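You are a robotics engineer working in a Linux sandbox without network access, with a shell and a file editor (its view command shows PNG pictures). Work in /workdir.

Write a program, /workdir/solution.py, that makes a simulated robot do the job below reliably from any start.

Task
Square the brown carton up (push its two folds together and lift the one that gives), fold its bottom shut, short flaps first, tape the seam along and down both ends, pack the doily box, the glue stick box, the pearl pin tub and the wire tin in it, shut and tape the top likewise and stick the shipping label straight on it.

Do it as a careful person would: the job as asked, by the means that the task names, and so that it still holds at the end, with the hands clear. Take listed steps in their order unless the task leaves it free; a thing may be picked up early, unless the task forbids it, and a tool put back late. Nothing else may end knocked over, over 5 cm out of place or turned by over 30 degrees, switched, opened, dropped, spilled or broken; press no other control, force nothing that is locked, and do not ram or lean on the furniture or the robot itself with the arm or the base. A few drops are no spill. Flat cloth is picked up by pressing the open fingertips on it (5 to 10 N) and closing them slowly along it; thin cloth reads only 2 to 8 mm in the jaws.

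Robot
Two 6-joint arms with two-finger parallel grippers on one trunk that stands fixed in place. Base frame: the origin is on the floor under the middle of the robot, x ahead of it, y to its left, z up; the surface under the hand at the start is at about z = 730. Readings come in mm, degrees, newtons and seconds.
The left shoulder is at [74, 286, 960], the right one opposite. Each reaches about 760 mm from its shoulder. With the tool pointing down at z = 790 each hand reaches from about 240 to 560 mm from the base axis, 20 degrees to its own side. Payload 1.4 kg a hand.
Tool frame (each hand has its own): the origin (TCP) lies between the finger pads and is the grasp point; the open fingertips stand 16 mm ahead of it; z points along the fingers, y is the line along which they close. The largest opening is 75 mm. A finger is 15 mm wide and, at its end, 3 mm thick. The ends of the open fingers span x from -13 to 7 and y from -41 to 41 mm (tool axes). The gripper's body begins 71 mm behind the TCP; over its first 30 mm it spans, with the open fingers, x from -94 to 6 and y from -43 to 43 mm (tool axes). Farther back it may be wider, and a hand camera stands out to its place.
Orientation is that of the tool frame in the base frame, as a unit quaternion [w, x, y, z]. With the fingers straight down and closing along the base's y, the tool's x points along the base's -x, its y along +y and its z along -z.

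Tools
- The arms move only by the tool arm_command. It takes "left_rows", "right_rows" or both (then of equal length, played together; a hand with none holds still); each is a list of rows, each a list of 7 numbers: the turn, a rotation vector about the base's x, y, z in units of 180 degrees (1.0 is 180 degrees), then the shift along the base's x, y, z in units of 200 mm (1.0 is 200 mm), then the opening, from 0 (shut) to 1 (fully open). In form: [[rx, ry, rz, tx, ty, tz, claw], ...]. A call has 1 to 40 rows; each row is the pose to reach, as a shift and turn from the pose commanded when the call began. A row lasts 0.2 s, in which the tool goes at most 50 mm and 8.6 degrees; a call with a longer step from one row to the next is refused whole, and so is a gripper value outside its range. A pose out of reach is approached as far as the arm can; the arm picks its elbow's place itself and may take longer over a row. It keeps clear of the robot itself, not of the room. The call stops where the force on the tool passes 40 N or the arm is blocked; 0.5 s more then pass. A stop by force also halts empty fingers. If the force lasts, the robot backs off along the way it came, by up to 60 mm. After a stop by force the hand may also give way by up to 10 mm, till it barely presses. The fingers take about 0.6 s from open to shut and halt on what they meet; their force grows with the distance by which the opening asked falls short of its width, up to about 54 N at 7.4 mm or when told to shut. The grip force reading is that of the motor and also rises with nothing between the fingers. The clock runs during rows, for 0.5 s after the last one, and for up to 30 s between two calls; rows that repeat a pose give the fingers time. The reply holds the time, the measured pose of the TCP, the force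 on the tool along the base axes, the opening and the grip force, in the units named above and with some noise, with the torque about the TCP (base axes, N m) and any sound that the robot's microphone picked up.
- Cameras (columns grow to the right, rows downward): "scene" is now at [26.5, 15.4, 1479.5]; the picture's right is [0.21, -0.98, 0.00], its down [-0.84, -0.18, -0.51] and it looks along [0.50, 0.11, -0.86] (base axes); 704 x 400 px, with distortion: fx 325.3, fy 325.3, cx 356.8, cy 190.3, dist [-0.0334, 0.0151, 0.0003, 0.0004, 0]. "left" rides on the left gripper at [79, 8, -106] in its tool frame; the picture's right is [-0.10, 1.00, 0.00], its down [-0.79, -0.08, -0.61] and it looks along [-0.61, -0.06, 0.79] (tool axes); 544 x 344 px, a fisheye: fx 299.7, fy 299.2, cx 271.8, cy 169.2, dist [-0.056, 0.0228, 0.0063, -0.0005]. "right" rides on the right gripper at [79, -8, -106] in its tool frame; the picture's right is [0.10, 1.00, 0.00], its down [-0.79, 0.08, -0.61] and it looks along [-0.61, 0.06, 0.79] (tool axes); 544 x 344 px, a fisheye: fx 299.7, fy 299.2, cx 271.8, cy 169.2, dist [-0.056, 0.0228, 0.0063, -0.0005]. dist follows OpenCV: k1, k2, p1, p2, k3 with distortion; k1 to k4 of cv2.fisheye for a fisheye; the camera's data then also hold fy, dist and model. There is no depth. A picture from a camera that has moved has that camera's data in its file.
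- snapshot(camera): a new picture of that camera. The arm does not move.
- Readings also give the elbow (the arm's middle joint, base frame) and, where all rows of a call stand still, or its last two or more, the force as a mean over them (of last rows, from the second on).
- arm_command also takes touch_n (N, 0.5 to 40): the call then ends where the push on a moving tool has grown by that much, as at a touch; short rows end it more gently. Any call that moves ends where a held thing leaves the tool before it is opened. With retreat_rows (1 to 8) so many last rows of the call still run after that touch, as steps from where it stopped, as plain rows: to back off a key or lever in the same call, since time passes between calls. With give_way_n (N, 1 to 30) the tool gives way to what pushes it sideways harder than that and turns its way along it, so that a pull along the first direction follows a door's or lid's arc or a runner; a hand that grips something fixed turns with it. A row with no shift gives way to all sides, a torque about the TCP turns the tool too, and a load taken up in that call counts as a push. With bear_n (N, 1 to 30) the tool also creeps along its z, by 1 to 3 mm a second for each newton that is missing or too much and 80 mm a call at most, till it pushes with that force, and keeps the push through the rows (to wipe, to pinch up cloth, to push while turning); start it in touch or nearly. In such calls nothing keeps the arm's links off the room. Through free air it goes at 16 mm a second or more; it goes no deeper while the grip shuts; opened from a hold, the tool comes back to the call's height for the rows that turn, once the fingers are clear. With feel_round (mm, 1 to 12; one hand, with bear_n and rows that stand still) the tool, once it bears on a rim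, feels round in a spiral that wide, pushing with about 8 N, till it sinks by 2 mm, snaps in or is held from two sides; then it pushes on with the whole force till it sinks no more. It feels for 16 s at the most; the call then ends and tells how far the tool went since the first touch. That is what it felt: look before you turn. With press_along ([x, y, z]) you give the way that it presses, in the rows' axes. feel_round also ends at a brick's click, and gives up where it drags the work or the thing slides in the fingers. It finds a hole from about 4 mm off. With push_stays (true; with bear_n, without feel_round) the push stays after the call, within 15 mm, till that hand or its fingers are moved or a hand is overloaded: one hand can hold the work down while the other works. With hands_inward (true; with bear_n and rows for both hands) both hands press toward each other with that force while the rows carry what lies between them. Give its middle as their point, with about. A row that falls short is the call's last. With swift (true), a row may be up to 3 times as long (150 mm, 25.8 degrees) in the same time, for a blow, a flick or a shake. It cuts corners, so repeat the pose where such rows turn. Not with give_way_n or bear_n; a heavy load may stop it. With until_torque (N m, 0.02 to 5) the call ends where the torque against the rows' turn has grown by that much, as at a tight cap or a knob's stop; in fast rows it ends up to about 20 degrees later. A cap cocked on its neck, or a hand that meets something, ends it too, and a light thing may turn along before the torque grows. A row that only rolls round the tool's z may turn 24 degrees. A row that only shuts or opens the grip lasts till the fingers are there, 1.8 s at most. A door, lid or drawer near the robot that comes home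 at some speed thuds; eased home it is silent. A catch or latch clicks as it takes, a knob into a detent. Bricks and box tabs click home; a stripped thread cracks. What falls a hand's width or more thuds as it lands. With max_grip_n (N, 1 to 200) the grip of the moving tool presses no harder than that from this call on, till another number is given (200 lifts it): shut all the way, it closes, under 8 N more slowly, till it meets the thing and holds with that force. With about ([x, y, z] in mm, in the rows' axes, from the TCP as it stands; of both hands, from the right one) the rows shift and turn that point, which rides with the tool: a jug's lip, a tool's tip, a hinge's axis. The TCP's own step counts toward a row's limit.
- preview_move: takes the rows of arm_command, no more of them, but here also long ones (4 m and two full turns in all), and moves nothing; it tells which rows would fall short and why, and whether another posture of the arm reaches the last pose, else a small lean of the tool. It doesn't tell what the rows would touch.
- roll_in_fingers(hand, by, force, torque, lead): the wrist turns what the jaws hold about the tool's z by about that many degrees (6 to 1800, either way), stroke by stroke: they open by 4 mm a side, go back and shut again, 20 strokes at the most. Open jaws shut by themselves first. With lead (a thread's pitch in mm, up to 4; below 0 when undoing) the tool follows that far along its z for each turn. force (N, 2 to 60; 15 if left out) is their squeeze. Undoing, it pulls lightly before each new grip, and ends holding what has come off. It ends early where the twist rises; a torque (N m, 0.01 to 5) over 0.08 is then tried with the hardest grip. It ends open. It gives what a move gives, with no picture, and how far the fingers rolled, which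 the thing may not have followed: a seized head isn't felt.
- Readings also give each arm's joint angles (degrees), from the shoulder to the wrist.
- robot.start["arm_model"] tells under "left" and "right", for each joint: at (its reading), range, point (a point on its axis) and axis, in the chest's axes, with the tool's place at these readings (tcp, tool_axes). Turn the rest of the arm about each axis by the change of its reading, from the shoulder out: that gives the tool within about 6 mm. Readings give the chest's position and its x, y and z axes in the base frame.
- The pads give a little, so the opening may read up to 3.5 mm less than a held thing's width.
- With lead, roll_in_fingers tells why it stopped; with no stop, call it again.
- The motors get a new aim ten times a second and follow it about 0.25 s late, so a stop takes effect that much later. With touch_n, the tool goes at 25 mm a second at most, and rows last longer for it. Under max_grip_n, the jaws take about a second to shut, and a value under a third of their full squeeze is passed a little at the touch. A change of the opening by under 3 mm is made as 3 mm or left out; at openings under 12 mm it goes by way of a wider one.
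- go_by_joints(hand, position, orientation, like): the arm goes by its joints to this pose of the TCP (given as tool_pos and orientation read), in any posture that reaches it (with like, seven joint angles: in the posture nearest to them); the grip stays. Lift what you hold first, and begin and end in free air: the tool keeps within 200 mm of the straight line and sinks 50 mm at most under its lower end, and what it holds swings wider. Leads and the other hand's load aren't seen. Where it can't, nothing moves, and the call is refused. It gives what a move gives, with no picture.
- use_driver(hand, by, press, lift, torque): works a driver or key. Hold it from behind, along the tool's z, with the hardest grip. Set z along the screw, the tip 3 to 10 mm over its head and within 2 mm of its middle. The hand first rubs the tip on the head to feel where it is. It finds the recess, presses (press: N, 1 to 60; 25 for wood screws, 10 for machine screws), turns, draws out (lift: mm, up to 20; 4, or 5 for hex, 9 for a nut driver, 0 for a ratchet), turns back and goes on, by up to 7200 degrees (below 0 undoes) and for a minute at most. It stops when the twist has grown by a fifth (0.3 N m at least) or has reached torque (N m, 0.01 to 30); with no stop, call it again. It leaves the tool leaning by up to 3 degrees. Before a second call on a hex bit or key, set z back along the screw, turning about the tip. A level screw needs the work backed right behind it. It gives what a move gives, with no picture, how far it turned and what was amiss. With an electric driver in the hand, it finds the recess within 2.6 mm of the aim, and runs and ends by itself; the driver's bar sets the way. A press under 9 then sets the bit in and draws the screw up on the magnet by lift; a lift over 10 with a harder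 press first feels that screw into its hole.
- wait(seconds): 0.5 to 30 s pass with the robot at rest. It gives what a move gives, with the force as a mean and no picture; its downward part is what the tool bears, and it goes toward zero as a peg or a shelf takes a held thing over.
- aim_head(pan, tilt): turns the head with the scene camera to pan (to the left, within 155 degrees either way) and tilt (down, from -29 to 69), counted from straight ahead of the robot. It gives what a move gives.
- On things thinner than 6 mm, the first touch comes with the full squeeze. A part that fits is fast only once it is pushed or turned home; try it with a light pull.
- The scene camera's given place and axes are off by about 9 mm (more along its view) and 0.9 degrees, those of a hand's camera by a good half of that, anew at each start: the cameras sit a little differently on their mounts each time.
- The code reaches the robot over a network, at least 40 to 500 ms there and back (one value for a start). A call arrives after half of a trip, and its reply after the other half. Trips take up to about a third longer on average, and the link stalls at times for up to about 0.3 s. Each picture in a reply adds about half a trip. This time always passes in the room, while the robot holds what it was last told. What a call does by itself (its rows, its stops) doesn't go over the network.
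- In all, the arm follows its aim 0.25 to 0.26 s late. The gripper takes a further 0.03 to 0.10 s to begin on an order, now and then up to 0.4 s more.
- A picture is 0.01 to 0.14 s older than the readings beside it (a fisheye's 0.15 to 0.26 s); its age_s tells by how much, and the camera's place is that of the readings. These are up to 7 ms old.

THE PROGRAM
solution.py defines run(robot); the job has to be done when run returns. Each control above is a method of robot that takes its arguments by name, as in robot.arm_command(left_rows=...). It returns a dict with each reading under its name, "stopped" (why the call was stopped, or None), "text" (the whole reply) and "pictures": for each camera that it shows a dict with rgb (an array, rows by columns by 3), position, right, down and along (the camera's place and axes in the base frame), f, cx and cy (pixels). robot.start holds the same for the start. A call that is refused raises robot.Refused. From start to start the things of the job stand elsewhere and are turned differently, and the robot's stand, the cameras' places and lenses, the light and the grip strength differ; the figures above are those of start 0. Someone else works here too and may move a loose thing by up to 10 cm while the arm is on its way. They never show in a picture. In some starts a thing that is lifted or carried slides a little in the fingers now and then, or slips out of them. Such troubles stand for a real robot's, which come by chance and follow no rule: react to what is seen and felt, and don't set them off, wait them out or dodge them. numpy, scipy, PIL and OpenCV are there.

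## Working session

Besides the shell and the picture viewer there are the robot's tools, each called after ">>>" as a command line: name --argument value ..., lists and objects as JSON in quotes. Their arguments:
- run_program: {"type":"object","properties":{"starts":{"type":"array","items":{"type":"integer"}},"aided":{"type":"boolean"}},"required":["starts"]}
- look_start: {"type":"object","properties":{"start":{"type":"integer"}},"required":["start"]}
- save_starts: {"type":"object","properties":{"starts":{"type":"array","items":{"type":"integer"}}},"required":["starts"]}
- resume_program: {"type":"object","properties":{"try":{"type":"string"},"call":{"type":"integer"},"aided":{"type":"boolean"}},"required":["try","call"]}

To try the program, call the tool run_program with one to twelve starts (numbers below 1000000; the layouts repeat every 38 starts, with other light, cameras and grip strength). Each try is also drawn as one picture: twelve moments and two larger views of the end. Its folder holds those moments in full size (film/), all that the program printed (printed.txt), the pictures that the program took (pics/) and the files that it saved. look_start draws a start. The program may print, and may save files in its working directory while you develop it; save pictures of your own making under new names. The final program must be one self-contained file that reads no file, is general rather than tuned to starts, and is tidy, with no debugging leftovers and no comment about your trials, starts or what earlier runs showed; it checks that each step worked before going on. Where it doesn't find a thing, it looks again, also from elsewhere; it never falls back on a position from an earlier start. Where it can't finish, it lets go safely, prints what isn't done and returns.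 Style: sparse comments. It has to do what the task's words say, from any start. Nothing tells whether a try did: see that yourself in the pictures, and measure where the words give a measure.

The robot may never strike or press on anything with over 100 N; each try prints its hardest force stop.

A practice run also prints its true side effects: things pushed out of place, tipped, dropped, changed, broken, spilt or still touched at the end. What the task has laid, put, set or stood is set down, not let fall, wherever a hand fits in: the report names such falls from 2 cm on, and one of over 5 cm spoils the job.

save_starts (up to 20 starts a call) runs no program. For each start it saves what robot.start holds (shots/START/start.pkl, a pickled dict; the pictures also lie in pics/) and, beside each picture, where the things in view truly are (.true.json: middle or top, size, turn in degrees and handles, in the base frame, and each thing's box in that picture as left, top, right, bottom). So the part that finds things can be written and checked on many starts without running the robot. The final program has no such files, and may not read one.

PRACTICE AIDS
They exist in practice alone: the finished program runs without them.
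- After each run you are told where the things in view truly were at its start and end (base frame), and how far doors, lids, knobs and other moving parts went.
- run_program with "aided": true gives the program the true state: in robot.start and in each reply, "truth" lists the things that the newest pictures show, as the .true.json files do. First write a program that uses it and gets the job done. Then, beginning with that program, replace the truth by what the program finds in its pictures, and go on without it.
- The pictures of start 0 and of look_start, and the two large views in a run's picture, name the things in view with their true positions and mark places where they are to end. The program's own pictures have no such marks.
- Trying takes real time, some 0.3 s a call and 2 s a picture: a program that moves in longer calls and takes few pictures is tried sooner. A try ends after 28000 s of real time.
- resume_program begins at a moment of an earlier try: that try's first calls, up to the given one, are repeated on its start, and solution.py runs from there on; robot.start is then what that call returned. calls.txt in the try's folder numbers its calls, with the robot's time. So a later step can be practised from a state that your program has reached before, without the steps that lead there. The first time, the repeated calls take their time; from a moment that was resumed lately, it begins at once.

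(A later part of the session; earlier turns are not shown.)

```bash
cd /workdir/dev; cat tape.py dbg.py lights.py
```

```text
from job import *

# In the gun's frame, whose origin is its middle at the handle's height.
ROLLER, ROLL, GUN_CENTRE = vec(140.5, -49.5, 0), vec(36.5, 10, 0), vec(20, -5, 0)
TAPING_GRIP = vec(-50, -17, 2), down(180, -20)
FLIPPING_GRIP, FLIPPED_GRIP = (vec(-105, 17, 1), down(0, 40)), (vec(-105, -17, 1), down(180, -25))
FLIPPING = vec(420, -430, 1040)
HANDLE, GUN_WEIGHT = 29.0, 4.3


def gun_grip(gun, grip):
    """The right hand's pose on the gun, which lies at this place."""
    T = turn(Z, gun[1])
    return gun[0] + Z * HANDLE + T @ grip[0], T @ grip[1]


def seam_share(view, c, yaw, level):
    """How much of the seam shows tape."""
    right, _, area = view.inside('tape', c + block(0, 0, 190, 20, level + 2, level + 2) @ turn(Z, yaw).T)
    return right / area


def leg_share(view, c, yaw, level, side):
    """How much of the lane down an end wall has a stronger colour than the card beside it."""
    def warmth(*across):
        pts = [[(side * (LENGTH / 2 + BOARD), y, level - depth) for y in across] for depth in range(8, 34, 3)]
        px = view.cam.project(c + np.array(pts) @ turn(Z, yaw).T)
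        return np.median(map_coordinates(view.cam.warmth, px.T[::-1], order=1), 0)

    return np.mean(warmth(*range(-12, 13, 3)) > 1.12 * np.median(warmth(*range(-60, -39, 3))))


class Taper(Dragger):
    hold = None  # the tool's pose in the gun's frame while the gun is in the hand

    def gun_fits(self, gun, grip, blocks, lie=GUN, heights=(0, 70)):
        p, R = gun_grip(gun, grip)
        return self.fits('right', [(p + Z * up, R) for up in heights], 55, np.vstack([blocks, prisms(lie, *gun)[1:]]))

    def gun_grips(self, gun, lie, blocks):
        """The grips by which the gun can be lifted from this place, the best first."""
        if footprint(prisms(lie, *gun))[:, 0].min() < 168:
            return []
        across = -17 if lie == GUN else 17
        grips = [(self.gun_fits(gun, (vec(x, across, 1), down(way, pitch)), blocks, lie), abs(x) / 2 + abs(pitch - usual) / 3,
                  vec(x, across, 1), down(way, pitch))
                 for x, (way, usual), pitch in product((-60, -80, -100), ((0, 25), (180, -20)), (-20, -5, 10, 25, 40, 55))]
        return [g[2:] for g in sorted(grips, key=lambda g: g[1] - g[0]) if g[0] >= 0]

    def parking(self, near, grips):
        """A place near this one where the gun can be laid down with one of these grips and taken for taping; and that grip."""
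        eyes = self.eyes
        fixed = eyes.blocks(GUN, CARTON, FLAT, *SIZE)
        avoid = np.vstack([turning_zone(), fixed])
        items = [footprint(prisms(name, *eyes.places[name])) for name in SIZE if name in eyes.places]
        inside = room_in(eyes.extent)
        spots = []
        for way, x, y in product((64, 72, 56), range(300, 661, 20), range(-600, -219, 20)):
            roll = vec(x, y, TABLE)
            park = roll - turn(Z, way) @ ROLL, way
            body = prisms(GUN, *park)
            if inside[cells(roll)] > 48 and gaps(footprint(body), avoid).min() > 14:
                spots.append((np.linalg.norm(roll - near[0] - turn(Z, near[1]) @ ROLL) + abs(way - 64) * 2
                              + 70 * sum(gaps(p, body).min() < 18 for p in items), park))
        parks = [park for _, park in sorted(spots, key=lambda s: s[0])
                 if min(self.rig.kin['right'].margin(p + Z * up, R) for p, R in [gun_grip(park, TAPING_GRIP)] for up in (0, 80, 150)) > 7]
        lie = eyes.lies[GUN]
        if lie != GUN:
            parks = [park for park in parks
                     if self.gun_fits(park, FLIPPING_GRIP, fixed, lie) > 6 and self.gun_fits(park, FLIPPED_GRIP, fixed) > 6]
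        for grip, park in product(grips, parks):
            if self.gun_fits(park, grip, fixed, lie, (0, 80, 150)) > 3:
                return park, grip
        raise Stuck('there is no room to turn the tape gun round')

    def take_gun(self, grip):
        rig, eyes = self.rig, self.eyes
        p, R = gun_grip(eyes.places[GUN], grip)
        high = 150 if gaps(np.linspace(rig.aim['right'][0], p + Z * 150, 9), eyes.blocks(GUN)).min() > 90 else 240
        rig.follow({'right': [(*rig.eased('right', p + Z * high, R, 6), 70), (p + Z * 55, R)]}, step=45, spin=8)
        c, yaw = gun = eyes.confirm('right', GUN)
        p, R = gun_grip(gun, grip)
        if not rig.feel('right', [(p + rig.lag('right') * [1, 1, 0], R, 55)], 15, 8):
            rig.settle('right', p, step=4, touch_n=15)
        if rig.pose('right')[0][2] > p[2] + 8:
            raise Upset("the hand met something over the gun's handle")
        rig.grip('right', 0)
        if not 12 < rig.opening('right') < 30:
            raise Upset("the gun's handle isn't in the fingers")
        p, R = rig.pose('right')
        T = turn(Z, bearing(R[:, 1]) - bearing(grip[1][:, 1]))
        at = T.T @ (p - c - Z * HANDLE)
        self.hold_gun((vec(at[0], grip[0][1], at[2]), T.T @ R))
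        rig.move('right', p + Z * 70, R, step=15, carrying=True)

    def hold_gun(self, grip):
        self.hold = grip
        self.rig.kin['right'].load = (GUN_WEIGHT, grip[1].T @ (GUN_CENTRE - grip[0])) if grip else (0.0, 0 * Z)

    def carry_gun(self, gun):
        """Brings the gun over a place, high enough for what stands on the way."""
        rig = self.rig
        start, goal = rig.aim['right'], gun_grip(gun, self.hold)
        body = (footprint(prisms(self.eyes.lies[GUN], Z * TABLE, 0), 40) - Z * (TABLE + HANDLE) - self.hold[0]) @ self.hold[1]
        for up in (70, 130, 190, 250):
            ends = [(p * [1, 1, 0] + Z * (goal[0][2] + up), R) for p, R in (start, goal)]
            way = [rig.kin['right'].between(*ends, t) for t in np.linspace(0, 1, 12)]
            if min(gaps(p + body @ R.T, self.eyes.blocks(GUN)).min() for p, R in way) > 12:
                break
        rig.follow({'right': [rig.eased('right', *end, 3) for end in ends]}, carrying=True)

    def flip_gun(self, yaw):
        """Lets the upturned gun swing down between the loosened fingers, and brings it up on their other side."""
        rig = self.rig
        out = bearing(FLIPPING - rig.kin['right'].base)
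        rig.follow({'right': [(rig.aim['right'][0] + Z * 70, down(yaw - 15, 35)), (FLIPPING, down(out, 25))]}, carrying=True)
        for force in (36, 24, 15, 9):
            rig.grip('right', 0, force)
            rig.wait(0.8)
        rig.move('right', FLIPPING, down(out, 73), spin=4)
        rig.wait(1)
        rig.grip('right', 0)
        if rig.opening('right') < 12:
            raise Upset('the gun has slipped out')
        self.hold_gun((self.hold[0] * [1, -1, 1], FLIPPED_GRIP[1]))
        self.eyes.lies[GUN] = GUN
        swing = ((0, 55, -10), (0.15, 40, -35), (0.3, 28, -60), (0.5, 15, -95), (0.7, 0, -130), (1, -25, -170))
        rig.follow({'right': [(FLIPPING + Z * up, down(out + (yaw - 180 - out) * t, pitch)) for t, pitch, up in swing]},
                   spin=5, carrying=True)

    def lay_gun(self, gun):
        rig = self.rig
        p, R = gun_grip(gun, self.hold)
        rig.follow({'right': [(p + Z * 70, R), (p + Z * 46, R), (p + Z * 22, R)]}, step=22, carrying=True)
        rig.feel('right', [(p + rig.lag('right') * [1, 1, 0], R)], 15, 8)
        self.hold_gun(None)
        self.eyes.places[GUN] = gun
        rig.move('right', *rig.pose('right'))
        rig.grip('right', 55)
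        rig.rise('right', 90, step=20)

    def tape(self, c, yaw, level, flaps):
        """Runs the gun up the right wall, along the seam and down the left wall, while the left hand holds the carton."""
        rig = self.rig
        u, v = axes(yaw)
        top = c + Z * (level + BOARD / 2)
        end = LENGTH / 2 + BOARD + 13
        low, offset = -55 if level == TALL else -45, 0.0

        def gun(along, up, tilt, force=0 * Z):
            x = -tilted(Z, -u, tilt)
            G = np.column_stack([x, cross(-v, x), -v])
            at = top + u * (along + np.interp(along, (-end, end), (0.4, 1)) * offset) + Z * up
            return self.press('right', at + G @ (self.hold[0] - ROLLER), G @ self.hold[1], force, at)

        def roller():
            p, R = rig.pose('right')
            return turn(Z, -yaw) @ (p + R @ self.hold[1].T @ (ROLLER - self.hold[0]) - top)

        def across(up, force=0 * Z, slant=0, aside=0):
            R, tip = turn(u, -slant) @ down(yaw, 42), top - u * 65 + v * aside + Z * up
            return *self.press('left', tip - R[:, 2] * 16 - R[:, 0] * 7, R, force, tip), 56 + slant

        def beside(up, force=0 * Z):
            R, tip = down(yaw, 44, -35), top - u * 55 + v * 58 + Z * up
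            return *self.press('left', tip - R[:, 2] * 16, R, force, tip), 0

        def draw(holder, *way):
            rig.follow({'right': [gun(*w) for w in way],
                        'left': [holder(rest, -Z * 14 - 0.8 * u * np.dot(w[3], u)) for w in way]}, step=7, carrying=True)

        rig.shift('right', Z * 70, carrying=True)
        rig.follow({'left': [across(130)]}, step=40)
        self.eyes.expect(lambda *at: upright(*at, level, flaps), c, yaw, 90)
        # The far finger sweeps in from the side, so that it catches its flap however far that has sprung back.
        rig.follow({'left': [across(up, slant=15, aside=aside) for up, aside in ((90, 22), (58, 22), (58, 0))]}, step=20)
        rig.follow({'left': [across(up, -Z * f, slant) for up, f, slant in ((35, 2, 6), (15, 10, 0), (9, 14, 0))]}, step=8)
        rest, rig.heard = 9 + self.bear('left', 20), ''
        rig.follow({'right': [gun(end + 70, 60, -5), gun(end + 35, low, -10)]}, carrying=True)
        draw(across, (end + 12, low, -10, 0 * Z), (end, low, -10, -u * 6))
        offset = np.clip(roller()[0] + 5 - end, -14, 8)  # the wall tells where the roller truly is
        trace('wall', roller(), rig.force('right') @ u)
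        draw(across, (end, -15, -10, -u * 6), (end, -5, -8, -u * 2), (end - 2, 8, -3, 0 * Z), (end - 10, 18, 3, 0 * Z))
        for inward in (30, 46):
            draw(across, (end - inward + 8, 18, 6, 0 * Z), (end - inward, 18, 8, 0 * Z), (end - inward - 2, 13, 10, -Z * 6))
            trace('top', roller(), rig.force('right'))
            if roller()[2] > 3:
                break
        draw(across, (15, 13, 10, -Z * 6))
        if 'rip' not in rig.heard:
            raise Upset("the tape doesn't unwind")
        p, R = across(50)[:2]
        rig.follow({'left': [across(0), across(25), (p - u * 30 + v * 30, R), beside(45)]}, step=14)
        rig.follow({'left': [beside(12), beside(7, -Z * 14)]}, step=8)
        rest = 7 + self.bear('left', 16)
        draw(beside, (-50, 13, 22, -Z * 6), (-85, 13, 32, -Z * 6))
        low += (sunk := np.clip(roller()[2] - 11, -8, 8))
        draw(beside, (-96, 13, 36, -Z * 5), (-106, 13, 41, -Z * 4), (-end - 3, 12, 46, 0 * Z), (-end - 12, -2, 51, 0 * Z),
             (-end - 8, sunk - 21, 55, 0 * Z))
        draw(beside, (-end, sunk - 21, 55, u * 5))
        draw(beside, (-end, low, 55, u * 5))
        trace('left wall', roller(), rig.force('right') @ u, sunk)
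        # Tilting the gun back brings its blade onto the tape.
        for tilt in (48, 42, 36, 30):
            draw(beside, (-end, low, tilt, u * 4))
        draw(beside, (-end - 25, low, 30, 0 * Z))
        rig.follow({'left': [beside(0), beside(40), rig.eased('left', beside(70)[0] + v * 70 - u * 20, beside(70)[1])]})
        self.home('left')
        rig.follow({'right': [gun(-end - 25, 40, 20), gun(0, 70, 10), gun(200, 70, 0)]}, carrying=True)

    def taped(self, c, yaw, level):
        """The shares of the seam and of the lanes down the left and the right wall that show tape."""
        shares = [seam_share(self.eyes.look(), c, yaw, level)]
        for h, along, across, way in (('left', -188, 0, 0), ('right', 170, -40, 140)):
            p = c + turn(Z, yaw) @ vec(along, across, level + 35)
            self.rig.follow({h: [(*self.rig.eased(h, p + Z * up, down(yaw + way, 15)), 75) for up in (60, 0)]}, step=45, spin=8)
            shares.append(leg_share(self.eyes.view(h), c, yaw, level, SIDE[h]))
            self.home(h)
        return shares
from main import *
import pickle, os, json, glob, sys, time, traceback, inspect
np.set_printoptions(precision=1, suppress=True, linewidth=200)
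TRUTH_NAME={UPTURNED_GUN:'teal tape gun',DOILIES:DOILIES,GLUE:GLUE,TUB:TUB,TIN:TIN,GUN:'teal tape gun',LABEL:LABEL,FLAT:'brown carton'}
class Halt(Exception): pass
LOG=[]
def log(*a,show=False):
    line=' '.join(str(x) for x in a); LOG.append(line)
    if show: print(line)
def where():
    f=[x for x in inspect.stack(0) if x.filename.endswith(('job.py','tape.py','pack.py','main.py','eyes.py'))]
    return '<'.join(f'{x.function}:{x.lineno}' for x in f[:2])
class Spy:
    """Wraps the robot: logs each call, keeps truth."""
    def __init__(s, robot):
        s.r=robot; s.start=robot.start; s.Refused=robot.Refused; s.n=0; s.truth={}; s.fresh=set(); s.time=0; s.peak=0
        s._t(robot.start)
    def _t(s,r):
        if r.get('pictures'): s.fresh={t['name'] for t in r.get('truth',[]) or []}
        for t in r.get('truth',[]) or []: s.truth[t['name']]=t
    def __getattr__(s,name):
        f=getattr(s.r,name)
        def g(**k):
            r=f(**k); s.n+=1; s._t(r); s.time=r.get('time',s.time)
            if r.get('heard'): log(f'  #{s.n} HEARD',r['heard'],where(),show=not set(map(str,np.ravel(r['heard'])))<={'rip','snap'} and 'thud' in str(r['heard']))
            if name=='go_by_joints':
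                h=k['hand']; d=np.array(r[h+'_tool_pos'])-s.last[h+'_tool_pos']
                if np.abs(d).max()>4: log(f'  #{s.n} anchor {h} moved {d}',where())
            elif name not in('snapshot','preview_move','aim_head'):
                s.last=r
                hs=[h for h in HANDS if h+'_rows' in k or k.get('hand')==h]
                o={a:b for a,b in k.items() if not a.endswith('_rows') and a not in ('like','position','orientation','hand')}
                line=f'  #{s.n} {where()} {o if o else ""} '
                for h in hs or HANDS:
                    line+=f"{h[0].upper()} {np.array(r[h+'_tool_pos'])} F{np.array(r[h+'_ft_force'])} o{r[h+'_opening']} "
                known=('left_','right_','chest','head','time','text','truth','pictures','stopped','heard')
                ex={a:b for a,b in r.items() if not a.startswith(known) and 'joints allow' not in a}
                bad=any('out of reach' in a or 'leant' in a for a in r) or bool(r['stopped'] and 'as much as was asked' not in r['stopped'])
                log(line, (r['stopped'] or '').replace('; the commanded pose now lies on the row\'s line, as far along as the tool got',' [line]').replace('the force on the tool changed by as much as was asked','touch'), ex or '',show=bad)
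            return r
        return g
def load_cam(path):
    d=json.load(open(path+'.json')); d['rgb']=cv2.imread(path+'.png')[...,::-1]
    return Camera(d,os.path.basename(path).split('_')[1])
def rectify(cam,z,x0,x1,y0,y1,s=2.0,grid=50):
    xs=np.arange(x1,x0,-1/s); ys=np.arange(y1,y0,-1/s)
    P=np.stack([*np.meshgrid(xs,ys,indexing='ij'),np.full((len(xs),len(ys)),z)],-1)
< truncated lines 267-294 >
... c-heading(yaw+180-skew)*71.75,yaw,180-skew
    return c+heading(yaw+skew)*71.75,yaw,skew
def offline_kin(s=2):
    st=pickle.load(open(f'/workdir/shots/{s}/start.pkl','rb'))
    return {h:Kinematics(st['arm_model'][h],np.array(st['chest position'])) for h in HANDS}
def hand_points(jaws=75):
    g=jaws/2; P=[]
    for s in(-1,1):
        for x,z,t in((7,16,3),(-8,16,3),(-29,-5,10),(-50,-27,16),(-72,-36,19),(-94,-45,23),(-94,-60,23),(7,-60,23),(7,-48,23),(7,-16,13)):
            P+=[(x,s*g,z),(x,s*(g+t),z)]
        P+=[(x,s*43,z) for x in(-94,-44,6) for z in(-60,-82)]
        P+=[(95,s*20,-119),(79,s*20,-103),(79,s*20,-135),(40,0,-117)]
    P+=[(-44+30*math.cos(a),30*math.sin(a),z) for a in np.arange(0,6.2,.785) for z in(-120,-165,-210)]
    return np.array(P,float)
def plate_clear(p,R,jaws=75):
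    P=p+hand_points(jaws)@R.T
    return np.maximum(P[:,0]-160,P[:,2]-862).min()
def arm_spheres(kin,p,R,jaws):
    q,P=kin.solve(p,R)
    if q is None: return None
    _,_,ax,_=kin.forward(q); s,el,j4,w=P; d=unit(w-j4); n=ax[1]; a5=np.cross(d,n)
    L=lambda a,b,k: [a+(b-a)*t for t in np.linspace(0,1,k)]
    o=[(c,33.3) for c in L(w+a5*68+d*5.6,w+d*5.6,3)]+[(c,36) for c in L(j4,el,14)]+[(c,40) for c in L(el,s,10)]+[(el+unit(np.cross(j4-el,n))*25,85)]+[(j4+n*s*12+a5*3.6,43.3) for s in(-1,1)]
    o+=[(c,24) for c in L(w,p+R@vec(-44,0,-100),4)]+[(p+R@vec(a,s*40,-69),5) for a in np.linspace(-87,-3,4) for s in(-1,0,1)]
    o+=[(c,6) for s in(-1,1) for c in L(p+R@vec(0,s*(jaws/2+2),8),p+R@vec(-15,s*(jaws/2+12),-45),3)+[p+R@vec(-50,s*(jaws/2+12),-40),p+R@vec(-84,s*(jaws/2+12),-50)]]
    o+=[(p+R@vec(79,0,-119),16),(p+R@vec(40,0,-117),10),(p+R@vec(-88,0,-100),10)]
    return np.array([a for a,b in o]),np.array([b for a,b in o])
GUN_SPHERES=np.array([(x,-17,0,17) for x in range(-145,-20,20)]+[(36.5+36*math.cos(a),10+36*math.sin(a),z,17) for a in np.arange(0,6.2,.785) for z in(-12,12)]+[(140.5,-49.5,z,13) for z in(-16,16)]+[(105,-30,z,13) for z in(-16,16)])
def arm_gap(K,left,right,hold=None):
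    A=arm_spheres(K['left'],*left);B=arm_spheres(K['right'],*right)
    if A is None or B is None: return -99
    if hold is not None:
        B=np.vstack([B[0],right[0]+(GUN_SPHERES[:,:3]-hold[0])@hold[1]@right[1].T]),np.r_[B[1],GUN_SPHERES[:,3]]
    return (np.linalg.norm(A[0][:,None]-B[0],axis=2)-A[1][:,None]-B[1]).min()

VIEWS={}
def watch(spy):
    """Logs what the eyes find beside the truth."""
    def wrap_(cls,name,after):
        f=getattr(cls,name); f=getattr(f,'plain',f)
        def g(s,*a,**k):
            t=time.process_time()
            try: r=f(s,*a,**k)
            except (Upset,Stuck) as e:
                after(s,a,e,time.process_time()-t); raise
            after(s,a,r,time.process_time()-t); return r
        g.plain=f; setattr(cls,name,g)
    def err(name,at):
        t=spy.truth.get(TRUTH_NAME.get(name))
        if not t: return ''
        c,yaw=(true_carton(spy.truth)[:2] if name==FLAT else (vec(*t['centre']),t['yaw']))
        return f"err {(at[0]-c)[:2]} {0 if name in ROUND else wrap(at[1]-yaw,180):.1f}"+('' if t['name'] in spy.fresh else ' (old)')+(f" TILT {t['tilt']}" if name!=FLAT and (t['tilt'] or 0)>8 and name!=GUN else '')
    TRACE[:]=[lambda *a: log('  ~',*a,show=a[0]=='label' and a[2]>0.1)]
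    play=getattr(Rig.play,'plain',Rig.play)
    def checked(s,tracks,*a,**k):
        at={h:(*s.aim[h],s.jaws[h]) for h in HANDS}; m=99; gap=pl=999; n=len(next(iter(tracks.values())))
        for i in sorted({*range(0,n,2),n-1}):
            for h,t in tracks.items(): at[h]=t[i]; m=min(m,s.kin[h].margin(*t[i][:2])); pl=min(pl,plate_clear(*t[i]))
            if np.linalg.norm(at['left'][0]-at['right'][0])<450: gap=min(gap,arm_gap(s.kin,at['left'],at['right'],spy.job.hold))
        if m<3 or gap<8 or pl<8: log(f'  ? #{spy.n+1} {where()} margin {m:.0f} gap {gap:.0f} plate {pl:.0f}')
        return play(s,tracks,*a,**k)
    checked.plain=play; Rig.play=checked
    def snap(s,a,cam,dt): VIEWS[spy.n]=dict(name=cam.name,p=cam.p,R=cam.R,truth={k:v for k,v in spy.truth.items() if k in spy.fresh},where=where(),hands={h:(*s.pose(h),s.opening(h)) for h in HANDS})
    wrap_(Rig,'snap',snap)
    wrap_(View,'locate',lambda s,a,r,dt: log(f'@{spy.n} locate {a[0]} worth {r[0]:.2f} {r[1]}',err(a[0],place(r[1])),f'{dt:.1f}s'))
    wrap_(Eyes,'confirm',lambda s,a,r,dt: log(f'@{spy.n} confirm {a[1]}',r if isinstance(r,Exception) else '',err(a[1],s.places[a[1]])))
    def carton_(s,a,r,dt):
        o=''
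        if 'brown carton' in spy.truth:
            c,yaw,sk=true_carton(spy.truth); o=f'err {(r[0]-c)[:2]} {wrap(r[1]-yaw,180):.1f} {r[2]-sk:.1f} | '+carton_state(spy.truth)
        log(f'@{spy.n} carton {r[0][:2]} {r[1]:.1f} skew {r[2]:.1f} {r[3]} agree {r[4]:.2f}',o,f'{dt:.1f}s')
    wrap_(Eyes,'carton',carton_)
    wrap_(Eyes,'expect',lambda s,a,r,dt: log(f'@{spy.n} expect',r if isinstance(r,Exception) else r-vec(*a[1][:2],a[2]),carton_state(spy.truth)))
    wrap_(Eyes,'solve',lambda s,a,r,dt: log(f'@{spy.n} solve',r if isinstance(r,Exception) else f'{r[1]:.2f} {r[0]}',f'{dt:.1f}s'))
    for cls,name in ((Taper,'taped'),(Packer,'packed'),(Labeller,'label_seen'),(Taper,'parking'),(Dragger,'drag_plan'),(Packer,'spot'),(Job,'squaring_place')):
        if hasattr(cls,name): wrap_(cls,name,lambda s,a,r,dt,name=name: log(f'@{spy.n} {name}',np.round(r,2).tolist() if name in('taped','label_seen') and not isinstance(r,Exception) else r,f'{dt:.1f}s',show=name in('taped','label_seen')))
    for cls in (Upset,Stuck):
        def init(s,*a,cls=cls): Exception.__init__(s,*a); log(f'!! #{spy.n} {cls.__name__}',*[str(x)[:110] for x in a],where(),show=True)
        cls.__init__=init
def state_line(spy):
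    T=spy.truth; o=carton_state(T)
    if 'brown carton' in T:
        c,yaw,_=true_carton(T); u,v=axes(yaw)
        for n in (*SIZE,LABEL):
            t=T.get(n)
            if t and np.linalg.norm(t['centre'][:2]-c[:2])<110: d=t['centre']-c; o+=f" | {n.split()[0]} {d@u:.0f},{d@v:.0f},{d[2]:.0f} y{wrap(t['yaw']-yaw,180):.0f} t{t['tilt']}"
    return o
def save(job,spy,name):
    rig=job.rig; keep=rig.robot,rig.state; rig.robot=None; rig.state={k:v for k,v in rig.state.items() if k!='pictures'}
    pickle.dump(dict(job=job,n=spy.n,truth=spy.truth),open(f'ck_{name}.pkl','wb')); rig.robot,rig.state=keep
def begin(robot,ck=None):
    spy=Spy(robot); watch(spy)
    if not ck: spy.job=Job(Rig(spy)); return spy,spy.job
    run,name=ck.split('/')
    d=pickle.load(open(run_dir(run)+f'/ck_{name}.pkl','rb'))
    job=spy.job=d['job']; fresh=Job(Rig.__new__(Rig)); job.__dict__={**fresh.__dict__,**job.__dict__}; job.eyes.__dict__={**fresh.eyes.__dict__,**job.eyes.__dict__}; job.rig.robot=spy; job.home=job.rig.home; job.rig.heard=''
    if 'left_tool_pos' in robot.start: job.rig.state=robot.start
    spy.n=d['n']; spy.truth={**d['truth'],**spy.truth}
    return spy,job
def finish():
    open('log.txt','w').write('\n'.join(LOG)+'\n'); pickle.dump(VIEWS,open('views.pkl','wb')); LOG.clear(); VIEWS.clear()
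def debug_run(robot,ck=None,last=99,brief=False,upset=0,before=None,faults=None):
    spy,job=begin(robot,ck); faults and inject(spy,*faults); first=int(ck.split('/')[1]) if ck else 0
    try:
        if before: before(job)
        if upset:
            rig=job.rig; spy.n=upset
            for h in HANDS: rig.aim[h],rig.order[h],rig.jaws[h]=rig.pose(h),rig.reading(h),rig.opening(h)
            job.withdraw()
        for k,(name,*step) in enumerate(job.steps()):
            if k<first: continue
            save(job,spy,k)
            log(f'== {k} {name} call {spy.n} t{spy.time:.0f} |',state_line(spy),show=not brief)
            if k>last: break
            job.attempt(*step)
        else: log('== done call',spy.n,f't{spy.time:.0f}',state_line(spy),show=True)
    except Stuck: log('STUCK in',k,name,state_line(spy),show=True)
    except Exception: log(traceback.format_exc()[-1500:],show=True)
    finally: finish()
def run_dir(run): return sorted(glob.glob(f'/workdir/runs/{run}_*' if '_' not in run else f'/workdir/runs/{run.replace("_","_start")}'))[-1]
def old_cam(run,n):
    d=run_dir(run); V=pickle.load(open(d+'/views.pkl','rb')); rec=V[n]
    files=sorted((f for f in glob.glob(f"{d}/pics/*.png") if not os.path.basename(f).startswith('000')),key=lambda f:int(os.path.basename(f).split('_')[0]))
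    cam=load_cam(files[len(files)-len(V)+list(V).index(n)][:-4]); cam.p,cam.R=rec['p'],rec['R']; assert cam.name==rec['name']
    return cam,rec
def old_job(run,k=None):
    d=run_dir(run)
    return pickle.load(open(sorted(glob.glob(d+'/ck_*.pkl'),key=os.path.getmtime)[-1] if k is None else f'{d}/ck_{k}.pkl','rb'))['job']
def old_view(run,n):
    """The View of call n of a run, with its calibrated pose and record."""
    cam,rec=old_cam(run,n); tints=old_job(run).eyes.tints
    return View(cam,tints[cam.name] if cam.name in tints else table_tint([cam])),rec

class DryRobot:
    """Follows each command perfectly."""
    Refused=Halt
class DryRig(Rig):
    def __init__(s,start=2,verbose=1):
        s.kin=offline_kin(start); s.aim=dict(HOME); s.jaws={h:75. for h in HANDS}; s.verbose=verbose; s.worst=[99,999,999]; s.state={}; s.robot=None; s.heard=''; s.job=None
    def pose(s,h): return s.aim[h]
    def force(s,h): return Z*0
    def opening(s,h): return s.jaws[h]
    def wait(s,t): pass
    def home(s,*hands):
        for h in hands or HANDS: s.follow({h:[s.eased(h,s.aim[h][0]+Z*max(0,1000-s.aim[h][0][2]),s.aim[h][1]),HOME[h]]})
    def play(s,tracks,**o):
        m={h:99 for h in tracks}; gap=999; pl=999
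        for i in range(len(next(iter(tracks.values())))):
            for h,t in tracks.items():
                s.aim[h],s.jaws[h]=t[i][:2],t[i][2]; m[h]=min(m[h],s.kin[h].margin(*t[i][:2])); pl=min(pl,plate_clear(*t[i]))
            gap=min(gap,arm_gap(s.kin,*[(*s.aim[h],s.jaws[h]) for h in HANDS],s.job.hold))
        s.worst=[min(s.worst[0],*m.values()),min(s.worst[1],gap),min(s.worst[2],pl)]
        if s.verbose and (s.verbose>1 or min(m.values())<8 or gap<25 or pl<15):
            print('  ',where(),{h[0]:round(v) for h,v in m.items()},'gap',round(gap),'plate',round(pl))
class DryEyes(Eyes):
    def expect(s,*a,**k): pass
    def confirm(s,h,name,trust=0): return s.places[name]
def dry(start=2,verbose=1,press=False):
    rig=DryRig(start,verbose); job=Job(rig); job.eyes=DryEyes(rig); rig.job=job; job.bear=lambda h,f: 0.0
    if not press: job.press=lambda h,p,R,*a: (p,R)
    return job

def spy_gun(pictures=True):
    """After each stroke with the gun: its true pose in the carton's frame."""
    follow=getattr(Rig.follow,'plain',Rig.follow)
    def f(s,paths,*a,**k):
        r=follow(s,paths,*a,**k); spy=s.robot; w=where()
        if w.startswith(('draw','tape:')) and 'right' in paths and spy.job.hold:
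            cam=s.snap('scene'); T=spy.truth; g=T['teal tape gun']; c,yaw,_=true_carton(T); u,v=axes(yaw)
            top=c+Z*((TALL if T['brown carton']['centre'][2]>820 else LOW)+BOARD/2)
            d=vec(*g['handles'][0])-g['centre']; t=math.degrees(math.atan2(-d@u,d[2]))+math.degrees(math.atan2(17,94))*-1
            x=-tilted(Z,-u,t); y=cross(-v,x); at=g['centre']+x*ROLLER[0]+y*ROLLER[1]-top
            p,R=s.pose('right'); G=R@spy.job.hold[1].T; est=p+G@(ROLLER-spy.job.hold[0])-top
            log(f'  g#{spy.n} {w} true {vec(at@u,at@v,at[2])} tilt {t:.0f} side {math.degrees(math.asin(unit(d)@v)):.0f} | est {vec(est@u,est@v,est[2])} tilt {math.degrees(math.atan2(G[:,0]@u,-G[2,0])):.0f} | F{s.force("right")@np.column_stack([u,v,Z])} ',show=True)
        return r
    f.plain=follow; Rig.follow=f

def draw_plan(view,blocks=(),masks=(),x0=150,x1=850,y0=-650,y1=550,s=0.8):
    im=rectify(view.cam,TABLE,x0,x1,y0,y1,s,100)
    P=lambda p: np.column_stack([(y1-p[:,1])*s,(x1-p[:,0])*s]).astype(np.int32)
    for mask,col in masks:
        for c in cv2.findContours(mask.astype(np.uint8),cv2.RETR_LIST,cv2.CHAIN_APPROX_NONE)[0]: cv2.polylines(im,[P(GRID[c[:,0,1],c[:,0,0]])],True,col,1)
    for B,col in blocks:
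        for c in cv2.findContours((gaps(GRID,B)<0).astype(np.uint8),cv2.RETR_LIST,cv2.CHAIN_APPROX_NONE)[0]: cv2.polylines(im,[P(GRID[c[:,0,1],c[:,0,0]])],True,col,1)
    return im

def inject(spy,chance,most=3,only=None,seed=0):
    """Opens the carrying hand by itself now and then, to try the recovery."""
    rng=np.random.default_rng(int(np.asarray(spy.start['pictures']['scene']['rgb']).sum())+seed if 'pictures' in spy.start else seed)
    play=Rig.play; left=[most]
    def faulty(s,tracks,carrying=False,**k):
        w=where(); n=len(next(iter(tracks.values())))
        if carrying and left[0] and len(tracks)==1 and not w.startswith(('draw','stand_up','flip')) and (not only or re.search(only,w)) and rng.random()<chance*min(1,n/14):
            left[0]-=1; (h,t),=tracks.items(); i=int(rng.integers(0,n)); o=s.opening(h)
            t=t+[t[-1]]*3
            play(s,{h:t[:i]+[(p,R,min(75,o+16)) for p,R,_ in t[i:i+3]]+[(*t[i+2][:2],min(75,o+16))]*2},**k)
            s.grip(h,0)
            raise Upset(f'INJECTED drop row {i}/{n} at {s.pose(h)[0].round()} {w}')
        return play(s,tracks,carrying,**k)
    faulty.plain=play.plain; Rig.play=faulty
"""lights.py [starts] : how each thing is found in the start's head picture"""
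from dbg import *
def start_cam(s,name='scene'):
    d=f'/workdir/shots/{s}/pics/000_{name}'
    T=json.load(open(d+'.true.json')); T=T if isinstance(T,list) else T.get('things',T)
    return load_cam(d),{t['name']:t for t in T}
def all_starts(): return sorted(int(s) for s in os.listdir('/workdir/shots') if s.isdigit())
def table_px(cam):
    P=np.array([(x,y,730) for x in range(260,640,20) for y in range(-380,340,20)],float); px=np.rint(cam.project(P)).astype(int)
    ok=(px>=0).all(1)&(px<cam.rgb.shape[1::-1]).all(1); return cam.rgb[px[ok,1],px[ok,0]].astype(float)
def one(s):
    cam,T=start_cam(s); eyes=Eyes(None); eyes.tints['scene']=table_tint([cam]); view=View(cam,eyes.tints['scene']); eyes.map_table(view)
    o={}
    for name in (FLAT,GUN,LABEL,*SIZE):
        t=T.get(TRUTH_NAME[name])
        if not t: o[name]=(9,0); continue
        w,x=view.locate(name,eyes.on_table)
        c=true_carton(T)[0] if name==FLAT else vec(*t['centre'])
        o[name]=(w,np.linalg.norm(x[:2]-c[:2]))
    a=table_px(cam)
    return s,view.level,(a.max(1)>=253).mean(),(a.min(1)>=250).mean(),eyes.tints['scene'],o
if __name__=='__main__':
    from multiprocessing import Pool
    S=[int(a) for a in sys.argv[1:]] or all_starts()
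    R=Pool(2).map(one,S); bad=0
    for s,l,sat,wh,tint,o in R:
        weak=[f'{n.split()[0]} {w:.2f}/{e:.0f}' for n,(w,e) in o.items() if w<LEAST_WORTH.get(n,0.62)+0.1 or e>45]
        bad+=any(w<LEAST_WORTH.get(n,0.62) or e>45 for n,(w,e) in o.items())
        if weak or sat>0.3 or len(S)<12: print(s,f'level {l:.0f} sat {sat:.2f} white {wh:.2f} tint {tint[0]:.2f} {tint[1]:.2f}',' | '.join(weak))
    print('bad',bad,'of',len(R),'levels',np.percentile([r[1] for r in R],[0,5,25,50,75,95,100]))
```

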